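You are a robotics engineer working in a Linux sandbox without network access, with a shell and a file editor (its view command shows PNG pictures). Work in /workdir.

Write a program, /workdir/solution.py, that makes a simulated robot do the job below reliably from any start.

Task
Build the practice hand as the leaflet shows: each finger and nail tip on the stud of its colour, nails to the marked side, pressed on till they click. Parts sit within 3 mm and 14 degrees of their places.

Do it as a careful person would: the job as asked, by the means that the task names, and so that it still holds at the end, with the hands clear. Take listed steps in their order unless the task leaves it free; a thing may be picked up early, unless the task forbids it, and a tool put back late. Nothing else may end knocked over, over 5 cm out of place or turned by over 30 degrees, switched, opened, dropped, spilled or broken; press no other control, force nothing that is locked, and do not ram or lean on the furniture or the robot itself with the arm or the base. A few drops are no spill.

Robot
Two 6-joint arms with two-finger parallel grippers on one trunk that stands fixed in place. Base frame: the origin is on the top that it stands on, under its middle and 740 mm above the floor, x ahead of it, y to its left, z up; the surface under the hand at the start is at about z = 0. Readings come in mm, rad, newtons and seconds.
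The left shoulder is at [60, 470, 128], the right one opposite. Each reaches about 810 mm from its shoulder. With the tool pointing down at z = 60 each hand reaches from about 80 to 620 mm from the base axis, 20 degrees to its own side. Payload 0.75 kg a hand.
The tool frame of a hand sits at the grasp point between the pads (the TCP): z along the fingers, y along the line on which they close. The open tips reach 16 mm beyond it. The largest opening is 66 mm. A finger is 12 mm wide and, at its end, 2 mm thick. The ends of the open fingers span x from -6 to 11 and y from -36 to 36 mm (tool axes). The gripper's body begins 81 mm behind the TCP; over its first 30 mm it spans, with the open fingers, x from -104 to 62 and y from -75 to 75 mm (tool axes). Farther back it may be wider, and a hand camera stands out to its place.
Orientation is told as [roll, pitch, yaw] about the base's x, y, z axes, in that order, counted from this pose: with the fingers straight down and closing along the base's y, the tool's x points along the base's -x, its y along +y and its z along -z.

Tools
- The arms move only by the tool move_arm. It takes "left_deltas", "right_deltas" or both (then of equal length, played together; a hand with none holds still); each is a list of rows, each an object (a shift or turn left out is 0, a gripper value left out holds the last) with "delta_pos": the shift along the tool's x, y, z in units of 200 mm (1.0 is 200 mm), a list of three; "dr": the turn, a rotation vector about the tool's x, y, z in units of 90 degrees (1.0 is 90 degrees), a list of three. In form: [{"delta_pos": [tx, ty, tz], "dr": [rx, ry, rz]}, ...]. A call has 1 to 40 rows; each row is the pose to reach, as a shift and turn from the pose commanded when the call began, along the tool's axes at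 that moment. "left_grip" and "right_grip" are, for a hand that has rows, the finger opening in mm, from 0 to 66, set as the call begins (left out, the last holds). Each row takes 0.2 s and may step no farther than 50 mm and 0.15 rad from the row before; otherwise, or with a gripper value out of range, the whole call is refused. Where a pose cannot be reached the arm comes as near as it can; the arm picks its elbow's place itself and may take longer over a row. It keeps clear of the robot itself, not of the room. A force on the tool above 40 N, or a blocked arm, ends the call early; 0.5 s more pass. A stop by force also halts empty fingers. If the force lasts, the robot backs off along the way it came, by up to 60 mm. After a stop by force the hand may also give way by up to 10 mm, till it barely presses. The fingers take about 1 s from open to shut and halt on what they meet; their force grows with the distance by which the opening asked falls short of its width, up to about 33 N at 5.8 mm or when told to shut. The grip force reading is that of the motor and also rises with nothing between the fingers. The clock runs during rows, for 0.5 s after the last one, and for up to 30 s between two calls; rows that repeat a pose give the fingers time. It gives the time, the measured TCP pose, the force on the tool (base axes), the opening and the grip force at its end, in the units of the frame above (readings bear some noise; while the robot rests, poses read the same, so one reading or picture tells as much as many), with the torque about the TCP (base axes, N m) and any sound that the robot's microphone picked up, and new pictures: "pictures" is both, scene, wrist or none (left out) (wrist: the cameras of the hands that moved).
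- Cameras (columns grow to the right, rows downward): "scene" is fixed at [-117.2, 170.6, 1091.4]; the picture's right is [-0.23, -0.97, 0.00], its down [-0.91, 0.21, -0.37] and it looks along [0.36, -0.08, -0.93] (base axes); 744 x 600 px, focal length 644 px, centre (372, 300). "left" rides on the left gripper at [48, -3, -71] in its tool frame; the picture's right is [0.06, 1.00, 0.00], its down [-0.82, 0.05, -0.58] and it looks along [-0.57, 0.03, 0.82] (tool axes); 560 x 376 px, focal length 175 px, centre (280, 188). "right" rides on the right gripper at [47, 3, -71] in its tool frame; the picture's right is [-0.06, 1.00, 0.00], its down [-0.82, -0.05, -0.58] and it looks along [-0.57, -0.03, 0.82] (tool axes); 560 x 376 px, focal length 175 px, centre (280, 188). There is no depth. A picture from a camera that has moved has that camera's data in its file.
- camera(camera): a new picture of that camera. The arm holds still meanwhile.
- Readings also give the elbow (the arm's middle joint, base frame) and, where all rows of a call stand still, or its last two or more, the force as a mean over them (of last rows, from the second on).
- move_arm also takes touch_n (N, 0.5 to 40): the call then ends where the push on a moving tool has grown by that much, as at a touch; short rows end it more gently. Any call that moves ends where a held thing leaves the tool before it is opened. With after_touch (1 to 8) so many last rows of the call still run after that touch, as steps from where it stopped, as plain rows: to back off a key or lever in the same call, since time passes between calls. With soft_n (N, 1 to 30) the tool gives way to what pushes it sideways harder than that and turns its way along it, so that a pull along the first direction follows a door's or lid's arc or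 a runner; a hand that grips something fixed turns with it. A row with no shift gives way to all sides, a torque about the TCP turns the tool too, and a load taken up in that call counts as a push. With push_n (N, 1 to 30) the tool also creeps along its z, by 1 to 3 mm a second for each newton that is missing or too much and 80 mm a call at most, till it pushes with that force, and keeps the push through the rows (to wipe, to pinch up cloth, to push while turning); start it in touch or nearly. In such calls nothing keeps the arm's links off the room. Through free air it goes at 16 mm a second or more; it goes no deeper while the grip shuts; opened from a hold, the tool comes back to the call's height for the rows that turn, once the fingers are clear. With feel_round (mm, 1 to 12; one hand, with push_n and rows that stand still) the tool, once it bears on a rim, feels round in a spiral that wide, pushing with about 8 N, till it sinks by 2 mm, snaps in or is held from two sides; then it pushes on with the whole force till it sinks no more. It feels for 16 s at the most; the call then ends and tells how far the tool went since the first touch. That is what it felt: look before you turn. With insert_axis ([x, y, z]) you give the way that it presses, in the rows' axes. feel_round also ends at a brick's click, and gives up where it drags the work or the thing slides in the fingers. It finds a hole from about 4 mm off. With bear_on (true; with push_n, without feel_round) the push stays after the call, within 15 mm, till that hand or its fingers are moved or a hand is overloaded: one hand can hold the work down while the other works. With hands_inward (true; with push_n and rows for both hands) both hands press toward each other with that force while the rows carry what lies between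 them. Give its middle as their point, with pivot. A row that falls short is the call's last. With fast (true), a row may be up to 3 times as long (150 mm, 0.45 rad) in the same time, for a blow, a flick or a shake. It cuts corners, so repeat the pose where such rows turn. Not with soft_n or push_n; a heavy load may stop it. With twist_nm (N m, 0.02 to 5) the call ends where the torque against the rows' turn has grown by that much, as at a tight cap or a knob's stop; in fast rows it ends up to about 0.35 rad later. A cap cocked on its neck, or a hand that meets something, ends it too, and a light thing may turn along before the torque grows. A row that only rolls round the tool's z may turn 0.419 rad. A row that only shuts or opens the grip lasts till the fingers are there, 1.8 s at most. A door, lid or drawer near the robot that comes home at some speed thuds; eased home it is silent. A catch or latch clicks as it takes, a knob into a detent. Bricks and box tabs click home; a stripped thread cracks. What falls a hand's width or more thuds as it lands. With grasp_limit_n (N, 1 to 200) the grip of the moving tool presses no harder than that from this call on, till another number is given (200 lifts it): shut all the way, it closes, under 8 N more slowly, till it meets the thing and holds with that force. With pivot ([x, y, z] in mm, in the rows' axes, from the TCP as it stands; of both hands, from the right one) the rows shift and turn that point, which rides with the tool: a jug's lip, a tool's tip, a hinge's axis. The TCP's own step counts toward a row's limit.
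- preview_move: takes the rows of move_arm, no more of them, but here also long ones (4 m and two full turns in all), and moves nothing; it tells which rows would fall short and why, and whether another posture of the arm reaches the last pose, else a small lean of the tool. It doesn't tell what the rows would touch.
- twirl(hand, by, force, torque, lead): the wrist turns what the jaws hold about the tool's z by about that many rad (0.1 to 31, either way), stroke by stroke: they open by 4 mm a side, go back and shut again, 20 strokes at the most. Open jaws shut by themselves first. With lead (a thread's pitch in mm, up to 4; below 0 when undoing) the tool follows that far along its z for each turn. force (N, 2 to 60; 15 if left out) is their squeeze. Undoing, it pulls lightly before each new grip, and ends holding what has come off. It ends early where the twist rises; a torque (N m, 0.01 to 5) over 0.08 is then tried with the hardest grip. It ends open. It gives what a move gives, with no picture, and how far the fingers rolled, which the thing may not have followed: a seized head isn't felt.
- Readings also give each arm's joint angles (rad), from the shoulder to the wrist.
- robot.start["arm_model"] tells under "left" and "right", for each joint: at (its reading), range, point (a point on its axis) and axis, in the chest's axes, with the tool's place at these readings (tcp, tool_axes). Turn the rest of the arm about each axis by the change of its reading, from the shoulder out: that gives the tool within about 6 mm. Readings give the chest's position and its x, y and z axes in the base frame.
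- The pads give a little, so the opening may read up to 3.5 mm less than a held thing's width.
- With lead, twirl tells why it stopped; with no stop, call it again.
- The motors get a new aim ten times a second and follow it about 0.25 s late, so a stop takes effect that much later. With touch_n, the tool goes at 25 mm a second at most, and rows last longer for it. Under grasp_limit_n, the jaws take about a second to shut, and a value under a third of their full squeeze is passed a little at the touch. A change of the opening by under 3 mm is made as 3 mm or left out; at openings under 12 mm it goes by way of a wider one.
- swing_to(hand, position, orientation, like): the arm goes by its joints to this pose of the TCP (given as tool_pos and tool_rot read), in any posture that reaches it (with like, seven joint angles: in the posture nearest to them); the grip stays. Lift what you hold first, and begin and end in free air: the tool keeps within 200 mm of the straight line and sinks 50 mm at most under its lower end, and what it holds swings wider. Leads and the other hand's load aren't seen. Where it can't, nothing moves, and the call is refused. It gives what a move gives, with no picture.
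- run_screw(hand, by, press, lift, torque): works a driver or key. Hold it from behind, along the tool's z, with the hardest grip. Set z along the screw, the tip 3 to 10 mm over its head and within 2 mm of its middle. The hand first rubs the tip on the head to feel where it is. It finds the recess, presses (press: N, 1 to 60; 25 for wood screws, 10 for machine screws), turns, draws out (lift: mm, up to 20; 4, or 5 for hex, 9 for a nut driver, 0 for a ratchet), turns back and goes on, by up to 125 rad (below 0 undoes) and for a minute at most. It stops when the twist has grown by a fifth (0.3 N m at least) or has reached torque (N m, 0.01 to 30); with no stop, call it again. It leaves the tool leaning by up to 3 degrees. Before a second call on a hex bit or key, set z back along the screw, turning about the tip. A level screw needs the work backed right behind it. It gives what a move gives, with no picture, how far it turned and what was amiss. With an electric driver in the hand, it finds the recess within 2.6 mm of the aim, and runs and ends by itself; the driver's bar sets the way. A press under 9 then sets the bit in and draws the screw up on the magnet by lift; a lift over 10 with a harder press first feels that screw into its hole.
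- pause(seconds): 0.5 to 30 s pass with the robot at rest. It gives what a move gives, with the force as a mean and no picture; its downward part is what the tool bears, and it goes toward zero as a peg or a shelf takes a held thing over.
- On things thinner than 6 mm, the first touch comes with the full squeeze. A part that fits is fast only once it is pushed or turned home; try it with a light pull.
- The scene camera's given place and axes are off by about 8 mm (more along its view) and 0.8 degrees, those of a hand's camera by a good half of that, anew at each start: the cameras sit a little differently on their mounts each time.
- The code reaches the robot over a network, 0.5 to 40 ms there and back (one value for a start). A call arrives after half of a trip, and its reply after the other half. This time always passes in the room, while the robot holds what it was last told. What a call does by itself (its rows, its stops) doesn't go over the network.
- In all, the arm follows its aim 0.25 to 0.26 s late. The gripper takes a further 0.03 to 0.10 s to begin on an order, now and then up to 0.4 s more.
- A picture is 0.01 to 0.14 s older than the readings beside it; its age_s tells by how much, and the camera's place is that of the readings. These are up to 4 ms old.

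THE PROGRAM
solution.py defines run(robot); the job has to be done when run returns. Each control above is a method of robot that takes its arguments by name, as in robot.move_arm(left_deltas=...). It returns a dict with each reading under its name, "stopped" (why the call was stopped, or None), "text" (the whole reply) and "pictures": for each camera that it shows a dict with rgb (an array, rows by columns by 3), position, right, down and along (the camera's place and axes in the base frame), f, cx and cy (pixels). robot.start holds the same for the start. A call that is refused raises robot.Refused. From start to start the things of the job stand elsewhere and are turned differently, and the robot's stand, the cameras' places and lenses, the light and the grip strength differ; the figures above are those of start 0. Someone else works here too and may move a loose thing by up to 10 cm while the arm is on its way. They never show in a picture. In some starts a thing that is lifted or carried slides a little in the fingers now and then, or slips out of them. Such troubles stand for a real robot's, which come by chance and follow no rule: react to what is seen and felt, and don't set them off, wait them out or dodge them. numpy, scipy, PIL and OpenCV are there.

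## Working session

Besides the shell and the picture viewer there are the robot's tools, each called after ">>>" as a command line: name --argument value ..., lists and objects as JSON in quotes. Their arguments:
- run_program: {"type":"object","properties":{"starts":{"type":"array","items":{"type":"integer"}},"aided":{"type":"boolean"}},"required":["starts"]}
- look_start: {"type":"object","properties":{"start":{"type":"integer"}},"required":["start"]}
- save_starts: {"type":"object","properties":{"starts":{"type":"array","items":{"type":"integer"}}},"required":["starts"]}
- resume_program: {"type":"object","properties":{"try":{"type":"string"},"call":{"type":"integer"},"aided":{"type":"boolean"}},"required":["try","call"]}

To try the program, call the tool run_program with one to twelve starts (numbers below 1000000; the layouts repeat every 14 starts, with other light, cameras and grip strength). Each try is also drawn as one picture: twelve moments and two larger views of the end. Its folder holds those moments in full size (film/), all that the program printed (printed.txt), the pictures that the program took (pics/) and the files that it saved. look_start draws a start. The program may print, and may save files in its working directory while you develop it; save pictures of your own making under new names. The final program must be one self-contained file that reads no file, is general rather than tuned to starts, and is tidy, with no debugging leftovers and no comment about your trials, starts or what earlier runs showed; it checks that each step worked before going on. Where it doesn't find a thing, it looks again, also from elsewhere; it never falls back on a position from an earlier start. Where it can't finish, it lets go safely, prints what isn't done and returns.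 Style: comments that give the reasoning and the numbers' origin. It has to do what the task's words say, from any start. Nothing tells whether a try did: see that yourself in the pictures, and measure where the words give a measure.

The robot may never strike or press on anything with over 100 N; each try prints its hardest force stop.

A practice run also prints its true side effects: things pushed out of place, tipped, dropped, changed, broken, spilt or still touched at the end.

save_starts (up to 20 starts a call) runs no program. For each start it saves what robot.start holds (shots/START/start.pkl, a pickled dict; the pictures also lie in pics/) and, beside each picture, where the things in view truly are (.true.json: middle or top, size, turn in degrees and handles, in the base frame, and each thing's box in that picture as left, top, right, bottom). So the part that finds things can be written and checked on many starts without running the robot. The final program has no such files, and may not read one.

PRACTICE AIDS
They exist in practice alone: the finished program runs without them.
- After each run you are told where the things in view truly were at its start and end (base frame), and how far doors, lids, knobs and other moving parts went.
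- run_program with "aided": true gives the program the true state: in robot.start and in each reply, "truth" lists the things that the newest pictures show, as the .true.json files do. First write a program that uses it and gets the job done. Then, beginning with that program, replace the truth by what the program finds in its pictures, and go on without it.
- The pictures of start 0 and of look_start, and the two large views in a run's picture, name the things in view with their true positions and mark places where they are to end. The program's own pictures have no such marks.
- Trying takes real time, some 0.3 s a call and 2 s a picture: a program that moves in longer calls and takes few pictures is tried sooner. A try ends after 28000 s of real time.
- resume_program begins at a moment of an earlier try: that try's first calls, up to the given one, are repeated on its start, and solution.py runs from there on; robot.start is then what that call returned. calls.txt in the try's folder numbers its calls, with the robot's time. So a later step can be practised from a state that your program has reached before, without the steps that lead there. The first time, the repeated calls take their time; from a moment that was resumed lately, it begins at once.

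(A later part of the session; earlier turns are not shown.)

```bash
cat /tmp/bash_jobs.1000/cdec0d39123c/stdout | tail -80; ls /tmp/bash_jobs.1000/cdec0d39123c/; cat /tmp/a.txt | tail -80
```

```text
8 24 17   Fr 0.61; Fy 0.72; Fg 0.64; Fb 0.82; Fp 0.72; Nr 0.60; Ny 0.65; Ng 0.54; Nb 0.82; Np 0.64
9 24 13   Fr 0.88; Fy 0.49; Fg 0.46; Fb 0.93; Fp 0.88; Nr 0.77; Ny 0.47; Ng 0.62; Nb 0.68; Np 0.57
11 19 15   Fr 0.47; Fy 0.35; Fg 0.59; Fb 0.68; Fp 0.71 !! e[-1. -1. -4.] tilt 77/64 yaw 0; Nr 0.53; Ny 0.48 !! e[-1. -1.  1.] tilt 89/99 yaw 0; Ng MISSING; Nb 0.92 !! e[-1. -4. -0.] tilt 99/99 yaw 0; Np 0.44 !! e[1. 0. 1.] tilt 90/99 yaw 0
12 24 15   Fr 0.81; Fy 0.61; Fg 0.71; Fb 0.92; Fp 0.76; Nr 0.86; Ny 0.56; Ng 0.73; Nb 0.71; Np 0.71
13 24 14   Fr 0.32; Fy 0.73; Fg 0.31; Fb 0.85; Fp 0.70; Nr 0.63; Ny 0.73; Ng 0.80; Nb 0.45; Np 0.59
pid
stderr
stdout
waiter
0 19 14   Fr 0.69; Fy 0.29; Fg 0.39; Fb 0.57; Fp 0.63; Nr 0.83; Ny 0.71; Ng 0.16 !! e[113. 228. -14.] tilt 86/0 yaw 72; Nb 0.53; Np 0.41 !! e[-1.  3.  1.] tilt 90/99 yaw 0
1 24 19   Fr 0.74; Fy 0.61; Fg 0.74; Fb 0.58; Fp 0.82; Nr 0.85 !! e[-2.  2. -1.] tilt 93/90 yaw 0; Ny 0.17 !! e[ 0. -6. -1.] tilt 89/86 yaw 0; Ng 0.79; Nb 0.20 !! e[-26. 268. -13.] tilt 86/0 yaw -46; Np 0.72
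2 23 14   Fr 0.60; Fy MISSING; Fg 0.59; Fb 0.60; Fp 0.40; Nr 0.70; Ny 0.48 !! e[  4. 334. -22.] tilt 86/0 yaw -178; Ng MISSING; Nb 0.45 !! e[ 1. -2.  1.] tilt 90/99 yaw 0; Np 0.39 !! e[ 2. -0.  1.] tilt 90/99 yaw 0
3 18 14   Fr 0.73 !! e[-4.  1. -0.] tilt 90/89 yaw 0; Fy 0.23; Fg 0.30; Fb 0.76; Fp 0.78; Nr 0.53 !! e[-2.  2. -0.] tilt 86/87 yaw 0; Ny 0.51 !! e[ 1. -3.  1.] tilt 90/99 yaw 0; Ng 0.61; Nb 0.35; Np 0.73
5 24 18   Fr 0.51; Fy 0.57; Fg 0.68; Fb 0.58; Fp 0.61; Nr 0.71; Ny 0.58; Ng 0.62; Nb 0.63; Np 0.62
```

```bash
cd /workdir; wc -l src/*.py; ls; cat build.sh
```

```text
  138 src/a_geometry.py
  268 src/b_view.py
  226 src/c_shapes.py
  300 src/d_finding.py
  177 src/e_room.py
  176 src/f_arm.py
  175 src/g_looking.py
  154 src/h_planning.py
  202 src/i_building.py
 1816 total
__pycache__
build.sh
cache_cal0.pkl
cache_cal006_1.pkl
cache_cal006_4.pkl
cache_cal006_6.pkl
cache_cal006_7.pkl
cache_cal015_0.pkl
cache_cal015_1.pkl
cache_cal015_11.pkl
cache_cal015_12.pkl
cache_cal015_13.pkl
cache_cal015_2.pkl
cache_cal015_3.pkl
cache_cal015_5.pkl
cache_cal015_8.pkl
cache_cal015_9.pkl
cache_cal1.pkl
cache_cal2.pkl
cache_cal3.pkl
cache_cal4.pkl
cache_cal5.pkl
cache_cal6.pkl
cache_cal7.pkl
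cache_parts0.pkl
cache_parts1.pkl
cache_parts11.pkl
cache_parts12.pkl
cache_parts13.pkl
cache_parts2.pkl
cache_parts3.pkl
cache_parts5.pkl
cache_parts8.pkl
cache_parts9.pkl
cache_sc015_0.pkl
cache_sc015_1.pkl
cache_sc015_11.pkl
cache_sc015_12.pkl
cache_sc015_13.pkl
cache_sc015_2.pkl
cache_sc015_3.pkl
cache_sc015_5.pkl
cache_sc015_8.pkl
cache_sc015_9.pkl
cal0.py
cal1.pkl
cal1.py
cal2.py
cal3.py
cal_s0.py
calx.txt
dbg.py
dev.py
ed.py
exp
kin.py
layouts.pkl
mklay.py
mkres.py
mont.py
pics
runs
shots
show.py
solution.py
src
start0
t_apex.py
t_c2.py
t_c3.py
t_cal.py
t_crease.py
t_f2.py
t_fake.py
t_find.py
t_geo.py
t_geo2.py
t_j.py
t_plan.py
t_prev.py
t_reach.py
t_show.py
t_w.py
v
xlib.py
zoom.py
#!/bin/bash
# build.sh dev [extra.py] | final
cd /workdir
if [ "$1" = final ]; then cat src/*.py | grep -v '#dbg' | python3 -c "import sys;print(sys.stdin.read().rstrip())" > solution.py
else cat src/*.py dbg.py $2 > solution.py; fi
python3 -m py_compile solution.py && wc -l solution.py
```

```bash
cd /workdir; cat src/a_geometry.py src/b_view.py
```

```text
"""Builds the practice hand: five fingers onto the stand, then a nail tip onto each finger.

Units are mm, rad and N; a pose is a 4x4 matrix in the base frame.
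"""
import collections
import itertools

import cv2
import numpy as np
from scipy.optimize import least_squares
from scipy.spatial.transform import Rotation

# --------------------------------------------------------------------------------------
# Poses and the arm's kinematics
# --------------------------------------------------------------------------------------

X, Y, UP = np.eye(3)
DEG = np.pi / 180
SIDE = {"left": 1, "right": -1}
POINTING_DOWN = np.diag([-1.0, 1.0, -1.0])  # the tool's axes at orientation [0, 0, 0]

# Link lengths as robot.start["arm_model"] gives them. Here the joints
# of both arms are counted the same way round, and the elbow from its right angle.
SHOULDER = {hand: np.array([60.0, 470.0 * side, 128.0]) for hand, side in SIDE.items()}
UPPER_ARM, FOREARM, HAND_LENGTH = np.array([60.0, 0.0, 300.0]), 300.0, 200.0


def unit(v):
    return v / max(np.linalg.norm(v), 1e-9)


def wrap(angle):
    return (angle + np.pi) % (2 * np.pi) - np.pi


def heading(angle):
    return np.array([np.cos(angle), np.sin(angle), 0.0])


def bearing(v):
    return np.arctan2(v[1], v[0])


def turn(vector):
    """Rotation matrix of a rotation vector."""
    return cv2.Rodrigues(np.asarray(vector, float))[0]


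def turn_vector(matrix):
    return Rotation.from_matrix(matrix[:3, :3]).as_rotvec()


def pose(position=(0, 0, 0), rotation=np.eye(3)):
    matrix = np.eye(4)
    matrix[:3, :3], matrix[:3, 3] = rotation, position
    return matrix


def inverse(matrix):
    return pose(-matrix[:3, :3].T @ matrix[:3, 3], matrix[:3, :3].T)


def place(matrix, points):
    """Points given in the frame of a pose (or of a stack of poses), in the outer frame."""
    points = np.asarray(points, float)
    origin = matrix[..., :3, 3]
    return points @ np.swapaxes(matrix[..., :3, :3], -1, -2) + (
        origin[..., None, :] if points.ndim > 1 else origin)


def shifted(matrix, shift):
    moved = np.array(matrix)
    moved[..., :3, 3] += shift
    return moved


def flat_pose(x, y, yaw, z=0.0):
    return pose((x, y, z), turn(yaw * UP))


def blend(start, end, share):
    """The pose that lies a share of the way along the straight line between two poses."""
    spin = turn_vector(end[:3, :3] @ start[:3, :3].T)
    return pose(start[:3, 3] + share * (end - start)[:3, 3], turn(share * spin) @ start[:3, :3])


def _joint(axis, angles, offset):
    i, j = (axis + 1) % 3, (axis + 2) % 3
    frames = np.zeros(np.shape(angles) + (4, 4))
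    frames[..., axis, axis] = frames[..., 3, 3] = 1
    frames[..., i, i] = frames[..., j, j] = np.cos(angles)
    frames[..., j, i], frames[..., i, j] = np.sin(angles), -np.sin(angles)
    frames[..., :3, 3] = offset
    return frames


FLANGE_TO_TOOL = pose((HAND_LENGTH, 0, 0), [[0, 0, 1], [0, 1, 0], [-1, 0, 0]])


def link_frames(hand, joints):
    """Frames of the upper arm, the forearm, the wrist and the tool, for (..., 6) joints."""
    q = np.moveaxis(np.asarray(joints, float), -1, 0)
    upper = _joint(2, q[0], SHOULDER[hand]) @ _joint(1, q[1], 0)
    fore = upper @ _joint(1, q[2], UPPER_ARM) @ _joint(0, q[3], 0)
    wrist = fore @ _joint(1, q[4], FOREARM * X)
    return upper, fore, wrist, wrist @ _joint(0, q[5], 0) @ FLANGE_TO_TOOL


def solve_joints(hand, tool):
    """Joints (elbow up, wrist bent down) for (..., 4, 4) tool poses; NaN out of reach."""
    wrist = tool[..., :3, 3] - HAND_LENGTH * tool[..., :3, 2] - SHOULDER[hand]
    swing = np.arctan2(wrist[..., 1], wrist[..., 0])
    out, high = np.hypot(wrist[..., 0], wrist[..., 1]), wrist[..., 2]
    span, upper = np.hypot(out, high), np.linalg.norm(UPPER_ARM)
    cosine = (upper ** 2 + span ** 2 - FOREARM ** 2) / (2 * upper * span)
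    rise = np.arctan2(high, out) + np.arccos(np.where(abs(cosine) <= 1, cosine, np.nan))
    shoulder = np.arctan2(UPPER_ARM[2], UPPER_ARM[0]) - rise
    pitch = -np.arctan2(high - upper * np.sin(rise), out - upper * np.cos(rise))
    fore = _joint(2, swing, 0) @ _joint(1, pitch, 0)
    rest = np.swapaxes(fore, -1, -2) @ tool @ inverse(FLANGE_TO_TOOL)
    return np.stack([swing, shoulder, pitch - shoulder,
                     np.arctan2(rest[..., 1, 0], -rest[..., 2, 0]),
                     np.arccos(np.clip(rest[..., 0, 0], -1, 1)),
                     np.arctan2(rest[..., 0, 1], rest[..., 0, 2])], -1)


def read_tool(reply, hand):
    """The tool's pose as the motors tell it."""
    spin = Rotation.from_euler("xyz", reply[hand + "_tool_rot"]).as_matrix()
    return pose(reply[hand + "_tool_pos"], spin @ POINTING_DOWN)


def read_camera(picture):
    """A hand camera's pose (x right, y down, z along the view) as the motors tell it."""
    axes = np.stack([picture["right"], picture["down"], picture["along"]], 1)
    return pose(picture["position"], Rotation.from_matrix(axes).as_matrix())


# --------------------------------------------------------------------------------------
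# Pictures, and the calibration of the arms from them
# --------------------------------------------------------------------------------------

class Calibration:
    """How one arm truly stands when its motors read given angles.

    The error is described by 17 numbers: a zero offset for each joint, a shift and a tilt
    of the arm's base, and a shift and a turn of the camera on its mount.
    """

    # Likely size of each number: the readings are "2 to 6 degrees and some millimetres"
    # off, mostly in the wrist; a camera sits about 4 mm and 0.5 degrees off its given place.
    SPREAD = np.r_[np.array([0.7, 0.5, 0.5, 3, 3, 3]) * DEG, 2, 2, 1.5, 0.3 * DEG, 0.3 * DEG,
                   3, 3, 3, [0.4 * DEG] * 3]

    def __init__(self, hand, given_mount):
        self.hand, self.given_mount = hand, given_mount
        self.table_chroma = np.zeros(2)
        self.set(np.zeros(17))

    def set(self, scaled):
        self.scaled = np.array(scaled)
        numbers = self.scaled * self.SPREAD
        foot = SHOULDER[self.hand] * [1, 1, 0]
        self.offsets = numbers[:6]
        self.base = pose(foot + numbers[6:9], turn([*numbers[9:11], 0])) @ pose(-foot)
        self.mount = shifted(self.given_mount @ pose(rotation=turn(numbers[14:])), numbers[11:14])

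    def frames(self, joints):
        return [self.base @ frame for frame in link_frames(self.hand, joints + self.offsets)]

    def tool(self, joints):
        return self.base @ link_frames(self.hand, joints + self.offsets)[3]

    def joints(self, tool):
        return wrap(solve_joints(self.hand, inverse(self.base) @ tool) - self.offsets)


def log_chroma(rgb, blur):
    """log(R/G) and log(B/G), which shade and exposure leave nearly alone, and brightness."""
    smooth = cv2.GaussianBlur(rgb.astype(np.float32), (0, 0), blur) + 3
    return np.log(smooth[..., ::2] / smooth[..., 1:2]), smooth.max(2)


def sample(image, pixels):
    """An image's values at (n, 2) or (n, m, 2) pixel positions; (0, 0) is its corner."""
    grid = np.asarray(pixels, np.float32).reshape(len(pixels), -1, 2) - 0.5
    values = cv2.remap(image, grid[..., 0], grid[..., 1], cv2.INTER_LINEAR,
                       borderMode=cv2.BORDER_REPLICATE)
    return values.reshape(np.shape(pixels)[:-1] + image.shape[2:])


class View:
    """One picture of a hand camera, with the arm's joints and opening at that moment."""

    def __init__(self, calibration, reply):
        picture = reply["pictures"][calibration.hand]
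        self.calibration, self.rgb = calibration, picture["rgb"]
        self.focal, self.centre = picture["f"], np.array([picture["cx"], picture["cy"]])
        self.size = np.array(self.rgb.shape[1::-1])
        self.opening = reply[calibration.hand + "_grip_width"]
        self.joints = solve_joints(calibration.hand,
                                   read_camera(picture) @ inverse(calibration.given_mount))
        self.raw_chroma, self.brightness = log_chroma(self.rgb, 0.6)
        self.update()

    def update(self):
        """Takes over the calibration as it now stands."""
        self.tool = self.calibration.tool(self.joints)
        self.camera = self.tool @ self.calibration.mount
        self.eye = self.camera[:3, 3]
        # Counted from the table's colour, which takes out the camera's colour cast.
        self.chroma = self.raw_chroma - self.calibration.table_chroma.astype(np.float32)
        self.masks = {}
        return self

    def project(self, points, camera=None):
        camera = self.camera if camera is None else camera
        local = (points - camera[:3, 3]) @ camera[:3, :3]
        return self.centre + self.focal * local[..., :2] / np.maximum(local[..., 2:], 3.0)

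    def local_rays(self, pixels):
        flat = (np.asarray(pixels, float) - self.centre) / self.focal
        rays = np.concatenate([flat, np.ones_like(flat[..., :1])], -1)
        return rays / np.linalg.norm(rays, axis=-1, keepdims=True)

    def rays(self, pixels):
        return self.local_rays(pixels) @ self.camera[:3, :3].T

    def on_plane(self, pixels, height):
        """Where the rays through these pixels meet the level plane at that height."""
        rays = self.rays(pixels)
        return self.eye + rays * (height - self.eye[2]) / np.minimum(rays[..., 2:], -0.02)


# The boards, measured in the hand cameras' pictures; their frame is on the table.
BOARD_HALF, BOARD_TOP = np.array([120.0, 85.0]), 20.0
BOARD_HOLES = np.array([[-45, -40], [40, -40], [0, 40], [80, 40], [-80, 40]], float)
WOOD = np.array([0.26, -0.19], np.float32)  # chroma, counted from the table's
# The corners of the wide open fingers' ends in the tool's frame, as the cameras see them.
TIP_CORNERS = np.array([[x, y, 16.2] for y in (-33, 33) for x in (8.6, -1.6)])


def table_chroma(views):
    """The table's colour: of the two commonest ones below the hand, the less red one."""
    grid = np.mgrid[2:150:3, 2:558:3][::-1].reshape(2, -1).T
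    values = []
    for view in views:
        x, y, _ = view.on_plane(grid, 0.0).T
        inside = grid[(x > -40) & (x < 330) & (abs(y) < 380)]
        values.append(view.raw_chroma[inside[:, 1], inside[:, 0]][
            view.brightness[inside[:, 1], inside[:, 0]] > 70])
    values = np.concatenate(values)
    # Table and wood are told apart as the pair of colours that lies WOOD apart.
    counts, edges, _ = np.histogram2d(*values.T, bins=120, range=[[-0.6, 0.6]] * 2)
    counts = cv2.GaussianBlur(counts, (0, 0), 2.5)
    paired = counts * np.roll(counts, -np.round(WOOD * 100).astype(int), (0, 1))
    peak = edges[list(np.unravel_index(paired.argmax(), paired.shape))]
    return np.median(values[np.linalg.norm(values - peak, axis=1) < 0.07], 0)


def tip_corners(views):
    """Pixels of TIP_CORNERS. The fingers are what stays dark in all the pictures."""
    bright = np.percentile([view.brightness for view in views], 85, axis=0).astype(np.float32)
    box = np.ones((9, 9), np.uint8)
    low, high = cv2.erode(bright, box), cv2.dilate(bright, box)
    dark = np.where(high - low > 45, (high + low) / 2, 100) - bright
    dark = (cv2.resize(dark, None, fx=4, fy=4, interpolation=cv2.INTER_CUBIC) > 0)
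    dark = cv2.morphologyEx(dark.astype(np.uint8), cv2.MORPH_OPEN, box)
    outlines = cv2.findContours(dark, cv2.RETR_EXTERNAL, cv2.CHAIN_APPROX_NONE)[0]
    points = (np.concatenate([o[:, 0] for o in outlines if len(o) > 1000]) + 0.5) / 4
    expected = views[0].project(TIP_CORNERS, views[0].calibration.given_mount)
    corners = []
    for upper, inward in zip(expected[::2], (1, -1)):
        near = points[np.linalg.norm(points - upper, axis=1) < 28]
        offsets = points - near[np.argmax(near @ [0.4 * inward, -1])]
        across, down = -inward * offsets[:, 0], offsets[:, 1]
        # From the upper corner, one long edge runs outward; the finger's end runs some
        # 15 px down to the lower corner, where the other long edge begins.
        lines = []
        for edge in ((across > 5) & (across < 50) & (abs(down - 0.37 * across) < 9),
                     (down > 2.5) & (down < 11) & (across < 1.5) & (across > -8),
                     (down > 22) & (down < 75) & (abs(across + 9 - 0.38 * down) < 9)):
            fit = cv2.fitLine(points[edge].astype(np.float32), cv2.DIST_HUBER, 0.3, 0.01, 0.01)
            dx, dy, x, y = fit.ravel()
            lines.append([dy, -dx, dy * x - dx * y])
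        corners += [np.linalg.solve(pair[:, :2], pair[:, 2])
                    for pair in (np.array(lines[:2]), np.array(lines[1:]))]
    return np.array(corners)


def board_edges(view):
    """Pixels where a board borders on the table, as {hand: pixels} by the board's side."""
    woodiness = cv2.GaussianBlur(view.chroma @ (WOOD / (WOOD @ WOOD)), (0, 0), 0.5)
    wood = (woodiness > 0.5) & (view.chroma[..., 1] < -0.08) & (view.brightness > 35)
    wood = cv2.morphologyEx(wood.astype(np.uint8), cv2.MORPH_OPEN, np.ones((3, 3), np.uint8))
    green, found = view.rgb[..., 1].astype(np.float32), {}
    for outline in cv2.findContours(wood, cv2.RETR_EXTERNAL, cv2.CHAIN_APPROX_NONE)[0]:
        points = outline[:, 0] + 0.5
        if cv2.contourArea(outline) < 600:
            continue
        # The floor and the furniture are wooden too, but lie farther off and spread wider.
        flat = view.on_plane(points, BOARD_TOP)
        x, y, _ = middle = np.median(flat, 0)
        if not (-60 < x < 400 and 60 < abs(y) < 450
                and np.percentile(np.linalg.norm(flat - middle, axis=1), 85) < 240):
            continue
        along = np.roll(points, -4, 0) - np.roll(points, 4, 0)
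        outward = along[:, ::-1] * [-1, 1] / (np.linalg.norm(along, axis=1)[:, None] + 1e-6)
        steps = np.arange(-3, 4.1, 0.5)
        lines = points[:, None] + steps[:, None] * outward[:, None]
        profile = sample(woodiness, lines)
        inner, outer = profile[:, :2].mean(1), profile[:, -2:].mean(1)
        share = (profile - outer[:, None]) / np.maximum(inner - outer, 0.1)[:, None]
        edge = points + (steps[0] + 0.5 * (share.clip(0, 1).sum(1) - 0.5))[:, None] * outward
        good = ((np.linalg.norm(sample(view.chroma, lines[:, 0]) - WOOD, axis=1) < 0.16)
                & (np.linalg.norm(sample(view.chroma, lines[:, -1]), axis=1) < 0.09)
                & (sample(green, lines[:, -1]) > 0.75 * sample(green, lines[:, 0]))
                & (abs(edge - view.size / 2) < view.size / 2 - 6).all(1))
        hand = "left" if y > 0 else "right"
        if good.sum() > max(40, 3 * len(found.get(hand, ()))):
            found[hand] = edge[good][::3]
    return found


def outline_distance(rays, camera, board):
    """Angle by which rays (in the camera's frame) pass outside a board's outline."""
    local = inverse(board) @ camera
    eye, rays = local[:3, 3], rays @ local[:3, :3].T
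    normals = []
    for axis, sign in itertools.product((0, 1), (1, -1)):
        beyond = sign * eye[axis] - BOARD_HALF[axis]
        # A side that faces the camera shows its lower edge, one that faces away its upper.
        normal = np.array([0.0, 0.0, -beyond])
        normal[axis] = sign * (eye[2] - (0.0 if beyond > 0 else BOARD_TOP))
        normals.append(unit(normal))
    return (rays @ np.array(normals).T).max(1)


def outlines_in(views):
    """(view, the board's side, pixels) for each board that shows in each view."""
    return [(view, side, pixels) for view in views for side, pixels in board_edges(view).items()]


def fit_outlines(outlines, boards, tolerance, tips=None):
    """One robust fit of the boards' poses; tolerance is in pixels. The calibrations in
    tips, {calibration: tip_corners}, are fitted too. Returns the boards and the cost."""
    tips = tips or {}
    outlines = [(view, side, view.local_rays(pixels)) for view, side, pixels in outlines if side in boards]
    if not outlines:
        return boards, np.inf
    joints, lens, split = np.array([view.joints for view, _, _ in outlines]), outlines[0][0], 17 * len(tips)

    def moved(numbers):
        shifts = numbers[split:].reshape(-1, 3) * [10, 10, 0.1]
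        return {side: board @ flat_pose(*shift) for (side, board), shift in zip(boards.items(), shifts)}

    def residuals(numbers):
        rest, cameras, frames = [numbers[:split], 0.3 * numbers[split:]], {}, moved(numbers)
        for i, (calibration, corners) in enumerate(tips.items()):
            calibration.set(numbers[17 * i:17 * i + 17])
            cameras[calibration] = calibration.tool(joints) @ calibration.mount
            rest.append(2 * (lens.project(TIP_CORNERS, calibration.mount) - corners).ravel())
        miss = lens.focal / tolerance * np.concatenate([
            outline_distance(rays, cameras[view.calibration][i] if tips else view.camera, frames[side])
            for i, (view, side, rays) in enumerate(outlines)])
        # Cauchy's loss; neighbouring pixels err together, hence the low weight.
        return np.concatenate([0.7 * np.sign(miss) * np.sqrt(np.log1p(miss ** 2))] + rest)

    start = np.concatenate([calibration.scaled for calibration in tips] + [np.zeros(3 * len(boards))])
    result = least_squares(residuals, start, max_nfev=25, ftol=1e-4)
    residuals(result.x)
    return moved(result.x), result.cost


def calibrate(calibrations, views):
    """Fits the arms' errors and the boards' places to the boards' outlines in all views.

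    Returns {hand: the board's pose}, or nothing if a board was not found.
    """
    tips, boards = {}, {}
    for hand, calibration in calibrations.items():
        own = [view for view in views if view.calibration is calibration]
        calibration.table_chroma, tip = table_chroma(own), {calibration: tip_corners(own)}
        outlines = [outline for outline in outlines_in(view.update() for view in own) if outline[1] == hand]
        if len(outlines) < 3:
            return {}
        x, y, _ = np.concatenate([view.on_plane(pixels, BOARD_TOP) for view, _, pixels in outlines]).mean(0)
        trials = []
        for yaw in (0.0, np.pi / 3, -np.pi / 3):
            calibration.set(np.zeros(17))
            board = {hand: flat_pose(x, y, yaw)}
            for tolerance in (15, 4):
                board, cost = fit_outlines(outlines, board, tolerance, tip)
            trials.append((cost, board, calibration.scaled))
        _, board, scaled = min(trials, key=lambda trial: trial[0])
        calibration.set(scaled)
        boards.update(fit_outlines(outlines, board, 1.0, tip)[0])
        tips.update(tip)
    outlines = outlines_in(view.update() for view in views)
    for tolerance in (3.0, 0.6):
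        boards, _ = fit_outlines(outlines, boards, tolerance, tips)
    for view in views:
        view.update()
    return boards
```

```bash
cd /workdir; cat src/c_shapes.py
```

```text
# --------------------------------------------------------------------------------------
# What the things look like, and fitting their shapes to pictures
# --------------------------------------------------------------------------------------

# Seen from NEUTRAL, each colour's chroma lies in a fan: its direction and half its width
# in degrees, and how far out it begins (wood is yellowish, the table greenish).
NEUTRAL = np.array([0.17, 0.0], np.float32)
COLOURS = {"red": (-3, 25, 0.24), "yellow": (270, 16, 0.38), "green": (215, 28, 0.2),
           "blue": (110, 21, 0.18), "purple": (58, 21, 0.18)}
PAINT, SKIN = (255, 255), (0, 255)  # the two layers of a drawing: coloured, and there at all


def ramp(value, low, high):
    return np.clip((value - low) / (high - low), 0, 1)


def mask(view, name):
    """How surely each pixel shows the named colour, or skin, from 0 to 1."""
    if name not in view.masks:
        if name == "skin":
            red, blue = view.chroma[..., 0], view.chroma[..., 1]
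            sure = ramp(red, 0.08, 0.18) * ramp(blue + 0.2 * red, -0.11, -0.05)
        else:
            hue, fan, onset = COLOURS[name]
            along, across = np.moveaxis((view.chroma - NEUTRAL) @ turn(hue * DEG * UP)[:2, :2], -1, 0)
            sure = ramp(along, onset, onset + 0.3) * ramp(np.tan(fan * DEG) * along - abs(across), -0.06, 0)
        view.masks[name] = (sure * ramp(view.brightness, 18, 32)).astype(np.float32)
    return view.masks[name]


# A gripper finger's cross-sections: tool z, from x, to x, and its inner and outer face
# counted from half the opening. Measured by showing one hand to the other's camera.
JAW = np.array([[16.2, -1.6, 8.6, 0, 2], [0, -7, 14, 1, 10.5], [-30, -26, 22, 3, 26.5],
                [-42, -30, 29, 4, 30], [-52, -22, 21, 4.5, 30], [-71, -21, 20, 5, 30]])


def clear_of_hand(view):
    """1 where the picture shows the world, 0 where it shows the hand's own fingers."""
    if "clear" not in view.masks:
        view.masks["clear"] = np.ones(view.size[::-1], np.float32)
        for side in (1, -1):
            hide(view, [[x, side * (view.opening / 2 + y), z]
                        for z, *rest in JAW[:5] for x in rest[:2] for y in rest[2:]])
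    return view.masks["clear"]


def hide(view, corners):
    """Leaves out of a view what lies behind a thing with these corners in the tool's frame."""
    hull = cv2.convexHull(view.project(np.array(corners), view.calibration.mount).astype(np.int32))
    cv2.fillConvexPoly(clear_of_hand(view), hull, 0)
    cv2.polylines(clear_of_hand(view), [hull], True, 0, 4)


class Shape:
    """Convex pieces, each (corners, layer values, anchor); the nearest anchor is drawn last."""

    def __init__(self, pieces, colours):
        self.pieces, self.colours = pieces, set(colours)
        self.corners = np.concatenate([corners for corners, _, _ in pieces])
        self.ends = np.cumsum([0] + [len(corners) for corners, _, _ in pieces])
        self.anchors = np.array([anchor for _, _, anchor in pieces], float)
        self.middle = (self.corners.min(0) + self.corners.max(0)) / 2
        self.reach = np.linalg.norm(self.corners - self.middle, axis=1).max()

    def moved(self, matrix):
        return Shape([(place(matrix, corners), values, place(matrix, anchor))
                      for corners, values, anchor in self.pieces], self.colours)

    def __add__(self, other):
        return Shape(self.pieces + other.pieces, self.colours | other.colours)


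def turned(profile, values, flat=np.inf):
    """A piece turned about z from (radius, height) pairs, cut off beyond y = flat."""
    angles = np.arange(20) * np.pi / 10
    corners = np.concatenate([np.c_[radius * np.cos(angles), np.minimum(radius * np.sin(angles), flat),
                                    np.full(20, height)] for radius, height in profile])
    return corners, values, corners[:, 2].mean() * UP


# All sizes were fitted to close pictures. Each thing's z runs up its axis from its foot,
# and its -y is the nail side. Finger and nail tip: (radius, length), in the leaflet's order.
FINGERS = {"red": (10, 40), "yellow": (8.5, 54), "green": (9, 63), "blue": (8.5, 58), "purple": (7.5, 44)}
NAILS = {"red": (9, 42), "yellow": (8, 38), "green": (8.5, 40), "blue": (8, 37), "purple": (7, 35)}
COLLARS = {"red": (-66, 0, 70), "yellow": (-35.25, 0, 104), "green": (-11.75, 0, 104),
           "blue": (11.75, 0, 104), "purple": (35.25, 0, 104)}
STUD_HEIGHT, BAND_HEIGHT, KNUCKLE = 10.0, 11.0, 0.565  # the knuckle as a share of the body


def stud(foot):
    """The D-shaped stud; its flat faces away from the nail side."""
    corners, values, anchor = turned([(3.4, foot), (3.4, foot + 8.5)], PAINT, 1.5)
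    return np.concatenate([corners, turned([(2.4, foot + STUD_HEIGHT)], PAINT, 0.5)[0]]), values, anchor


def finger_shape(colour):
    radius, length = FINGERS[colour]
    top = length - STUD_HEIGHT
    body = [(radius - 0.6, BAND_HEIGHT), (radius - 0.4, KNUCKLE * top), (radius - 1.2, top)]
    return Shape([turned([(radius - 0.6, 0), body[0]], PAINT), turned(body, SKIN), stud(top)], [colour])


def nail_shape(colour):
    """A domed tip, and a pointed shell on its nail side, drawn as four strips."""
    radius, length = NAILS[colour]
    rise = 1.1 * radius
    dome = [((radius - 1) * np.cos(a), length - 12.5 - rise + rise * np.sin(a)) for a in (0, 0.5, 0.9, 1.3)]
    pieces = [turned([(radius - 1, 0)] + dome, SKIN)]
    heights = np.r_[5.4, 11.4 + (length - 11.4) * np.array([0, 0.45, 0.78, 1])]
    widths, flare = np.array([31, 51, 49, 37, 5]) * DEG, 0.67 * (heights / length) ** 2
    for low in (-1, -0.5, 0, 0.5):
        corners = np.concatenate([
            np.c_[out * np.sin(share * widths), -out * np.cos(share * widths) - flare, heights]
            for share in (low, low + 0.5) for out in (radius - 0.45, radius + 0.25)])
        pieces.append((corners, PAINT, corners.mean(0) * [1, 1, 0] + pieces[0][2]))
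    return Shape(pieces, [colour])


def stand_shape():
    """The palm's top with its five coloured collars and studs."""
    rim = [(-47, 0), (-42, 7), (-42, -7), (0, 12), (0, -12), (42, 7), (42, -7), (47, 0)]
    shape = Shape([(np.array([(x, y, z) for x, y in rim for z in (85.0, 103)]), SKIN, 80 * UP)], [])
    for colour, collar in COLLARS.items():
        disc = turned([(FINGERS[colour][0] - 0.7, z) for z in (-0.3, 0)], PAINT)
        shape += Shape([disc, stud(0)], [colour]).moved(pose(collar))
    return shape


class Window:
    """The part of a picture round a point, as a camera aimed straight at it would see it."""

    def __init__(self, view, middle, reach, colours, skin_weight, cover):
        self.eye, self.distance = view.eye, np.linalg.norm(middle - view.eye)
        self.scale = min(1.5, 1.4 * view.focal / self.distance)  # pixels per mm at that point
        along = unit(middle - view.eye)
        right = unit(np.cross(view.camera[:3, 1], along))
        self.axes = np.stack([right, np.cross(along, right), along], 1)
        self.half = int(reach * self.scale)
        grid = (np.mgrid[:2 * self.half, :2 * self.half][::-1].transpose(1, 2, 0) - self.half) / self.scale
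        self.pixels = view.project(middle + grid @ self.axes[:, :2].T)
        self.uncovered = 1.0
        if cover is not None:
            # A thing that lies lower than the boards' tops is hidden where those are seen.
            beyond = cover(view.on_plane(self.pixels, BOARD_TOP))
            self.uncovered = ramp(beyond, -0.5, 0.5).astype(np.float32)[..., None]
        paint = np.max([sample(mask(view, colour), self.pixels) for colour in colours], 0)
        skin = sample(mask(view, "skin"), self.pixels)
        # Where paint meets skin the blend is neither; the closing fills that seam.
        whole = cv2.morphologyEx(np.minimum(paint + skin, 1), cv2.MORPH_CLOSE, self.square(3))
        self.seen = np.dstack([paint, whole])
        inside = (abs(self.pixels - view.size / 2) < view.size / 2 - 1).all(-1)
        # Paper, the palm and glossy wood pass for skin too: patches wider than any part.
        wide = cv2.morphologyEx(cv2.blur(skin, self.square(3).shape), cv2.MORPH_OPEN, self.square(23))
        self.known = (np.dstack([np.ones_like(wide), 1 - ramp(wide, 0.1, 0.6)])
                      * (sample(clear_of_hand(view), self.pixels) * inside)[..., None])
        # Far pictures tell less: their pixels are coarser and the arm's errors count more.
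        self.trust = min(100 / self.distance, 1.3)
        self.weights = np.float32([1, skin_weight]) * np.float32(self.trust / self.scale)
        self.view = view  #dbg

    def square(self, side):
        return np.ones([2 * int(side * self.scale / 2) + 1] * 2, np.uint8)

    def draw(self, shape, matrix):
        local = (place(matrix, shape.corners) - self.eye) @ self.axes
        flat = local[:, :2] / np.maximum(local[:, 2:], 5) * self.distance * self.scale + self.half
        flat = (flat * 16).astype(np.int32)
        image = np.zeros((2 * self.half, 2 * self.half, 3), np.uint8)
        for i in np.argsort(-np.linalg.norm(place(matrix, shape.anchors) - self.eye, axis=1)):
            hull = cv2.convexHull(flat[shape.ends[i]:shape.ends[i + 1]])
            cv2.fillConvexPoly(image, hull, shape.pieces[i][1], cv2.LINE_AA, 4)
        return image[..., :2] * np.float32(1 / 255) * self.uncovered

    def weighted(self, layers, blur):
        """Blurred by so many mm, thinned out to match and weighted, as a vector."""
        sigma = max(blur * self.scale, 0.8)
        step = max(int(sigma), 1)
        small = cv2.resize(layers * self.known, None, fx=1 / step, fy=1 / step, interpolation=cv2.INTER_AREA)
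        return (cv2.GaussianBlur(small, (0, 0), sigma / step) * (self.weights * step)).ravel()


class Match:
    """Compares a shape with the pictures round one place."""

    def __init__(self, views, shape, near, slack=12, skin_weight=0.6, cover=None):
        middle = place(near, shape.middle)
        self.shape, self.cache = shape, {}
        self.windows = [Window(view, middle, shape.reach + slack, shape.colours, skin_weight, cover)
                        for view in views]

    def seen(self, blur):
        if blur not in self.cache:
            self.cache[blur] = np.concatenate([w.weighted(w.seen, blur) for w in self.windows])
        return self.cache[blur]

    def drawn(self, matrix, blur):
        return np.concatenate([w.weighted(w.draw(self.shape, matrix), blur) for w in self.windows])

    def rate(self, matrix, blur=1.0):
        """The area (mm^2 a picture) that the shape explains at that pose, and a score:
        1 where the pictures bear out all of the shape, 0 where they bear out half."""
        drawn = self.drawn(matrix, blur)
        gain = 2 * drawn @ self.seen(blur) - drawn @ drawn
        return gain / sum(w.trust ** 2 for w in self.windows), gain / (drawn @ drawn + 10)

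    def refine(self, matrix, frame, spread, blurs=(3, 3, 1.5, 1.5, 0.7, 0.7, 0.7)):
        """Gauss-Newton. The pose may shift along and turn about the frame's axes; spread
        tells how far each of the six is likely to be off (0 holds it)."""
        spread = np.array(spread, float)
        free, offsets = np.flatnonzero(spread), np.zeros(6)
        inner = inverse(frame) @ matrix

        def posed(numbers):
            return frame @ pose(numbers[:3], turn(numbers[3:])) @ inner

        for blur in blurs:
            steps = np.diag([0.5, 0.5, 0.5, 0.03, 0.03, 0.06]) * max(blur, 1)
            drawn = self.drawn(posed(offsets), blur)
            slopes = np.array([(self.drawn(posed(offsets + steps[i]), blur) - drawn) / steps[i, i]
                               for i in free])
            prior = 1.8 / spread[free] ** 2
            offsets[free] += np.linalg.solve(slopes @ slopes.T + np.diag(prior),
                                             slopes @ (self.seen(blur) - drawn) - prior * offsets[free])
        return posed(offsets)
```

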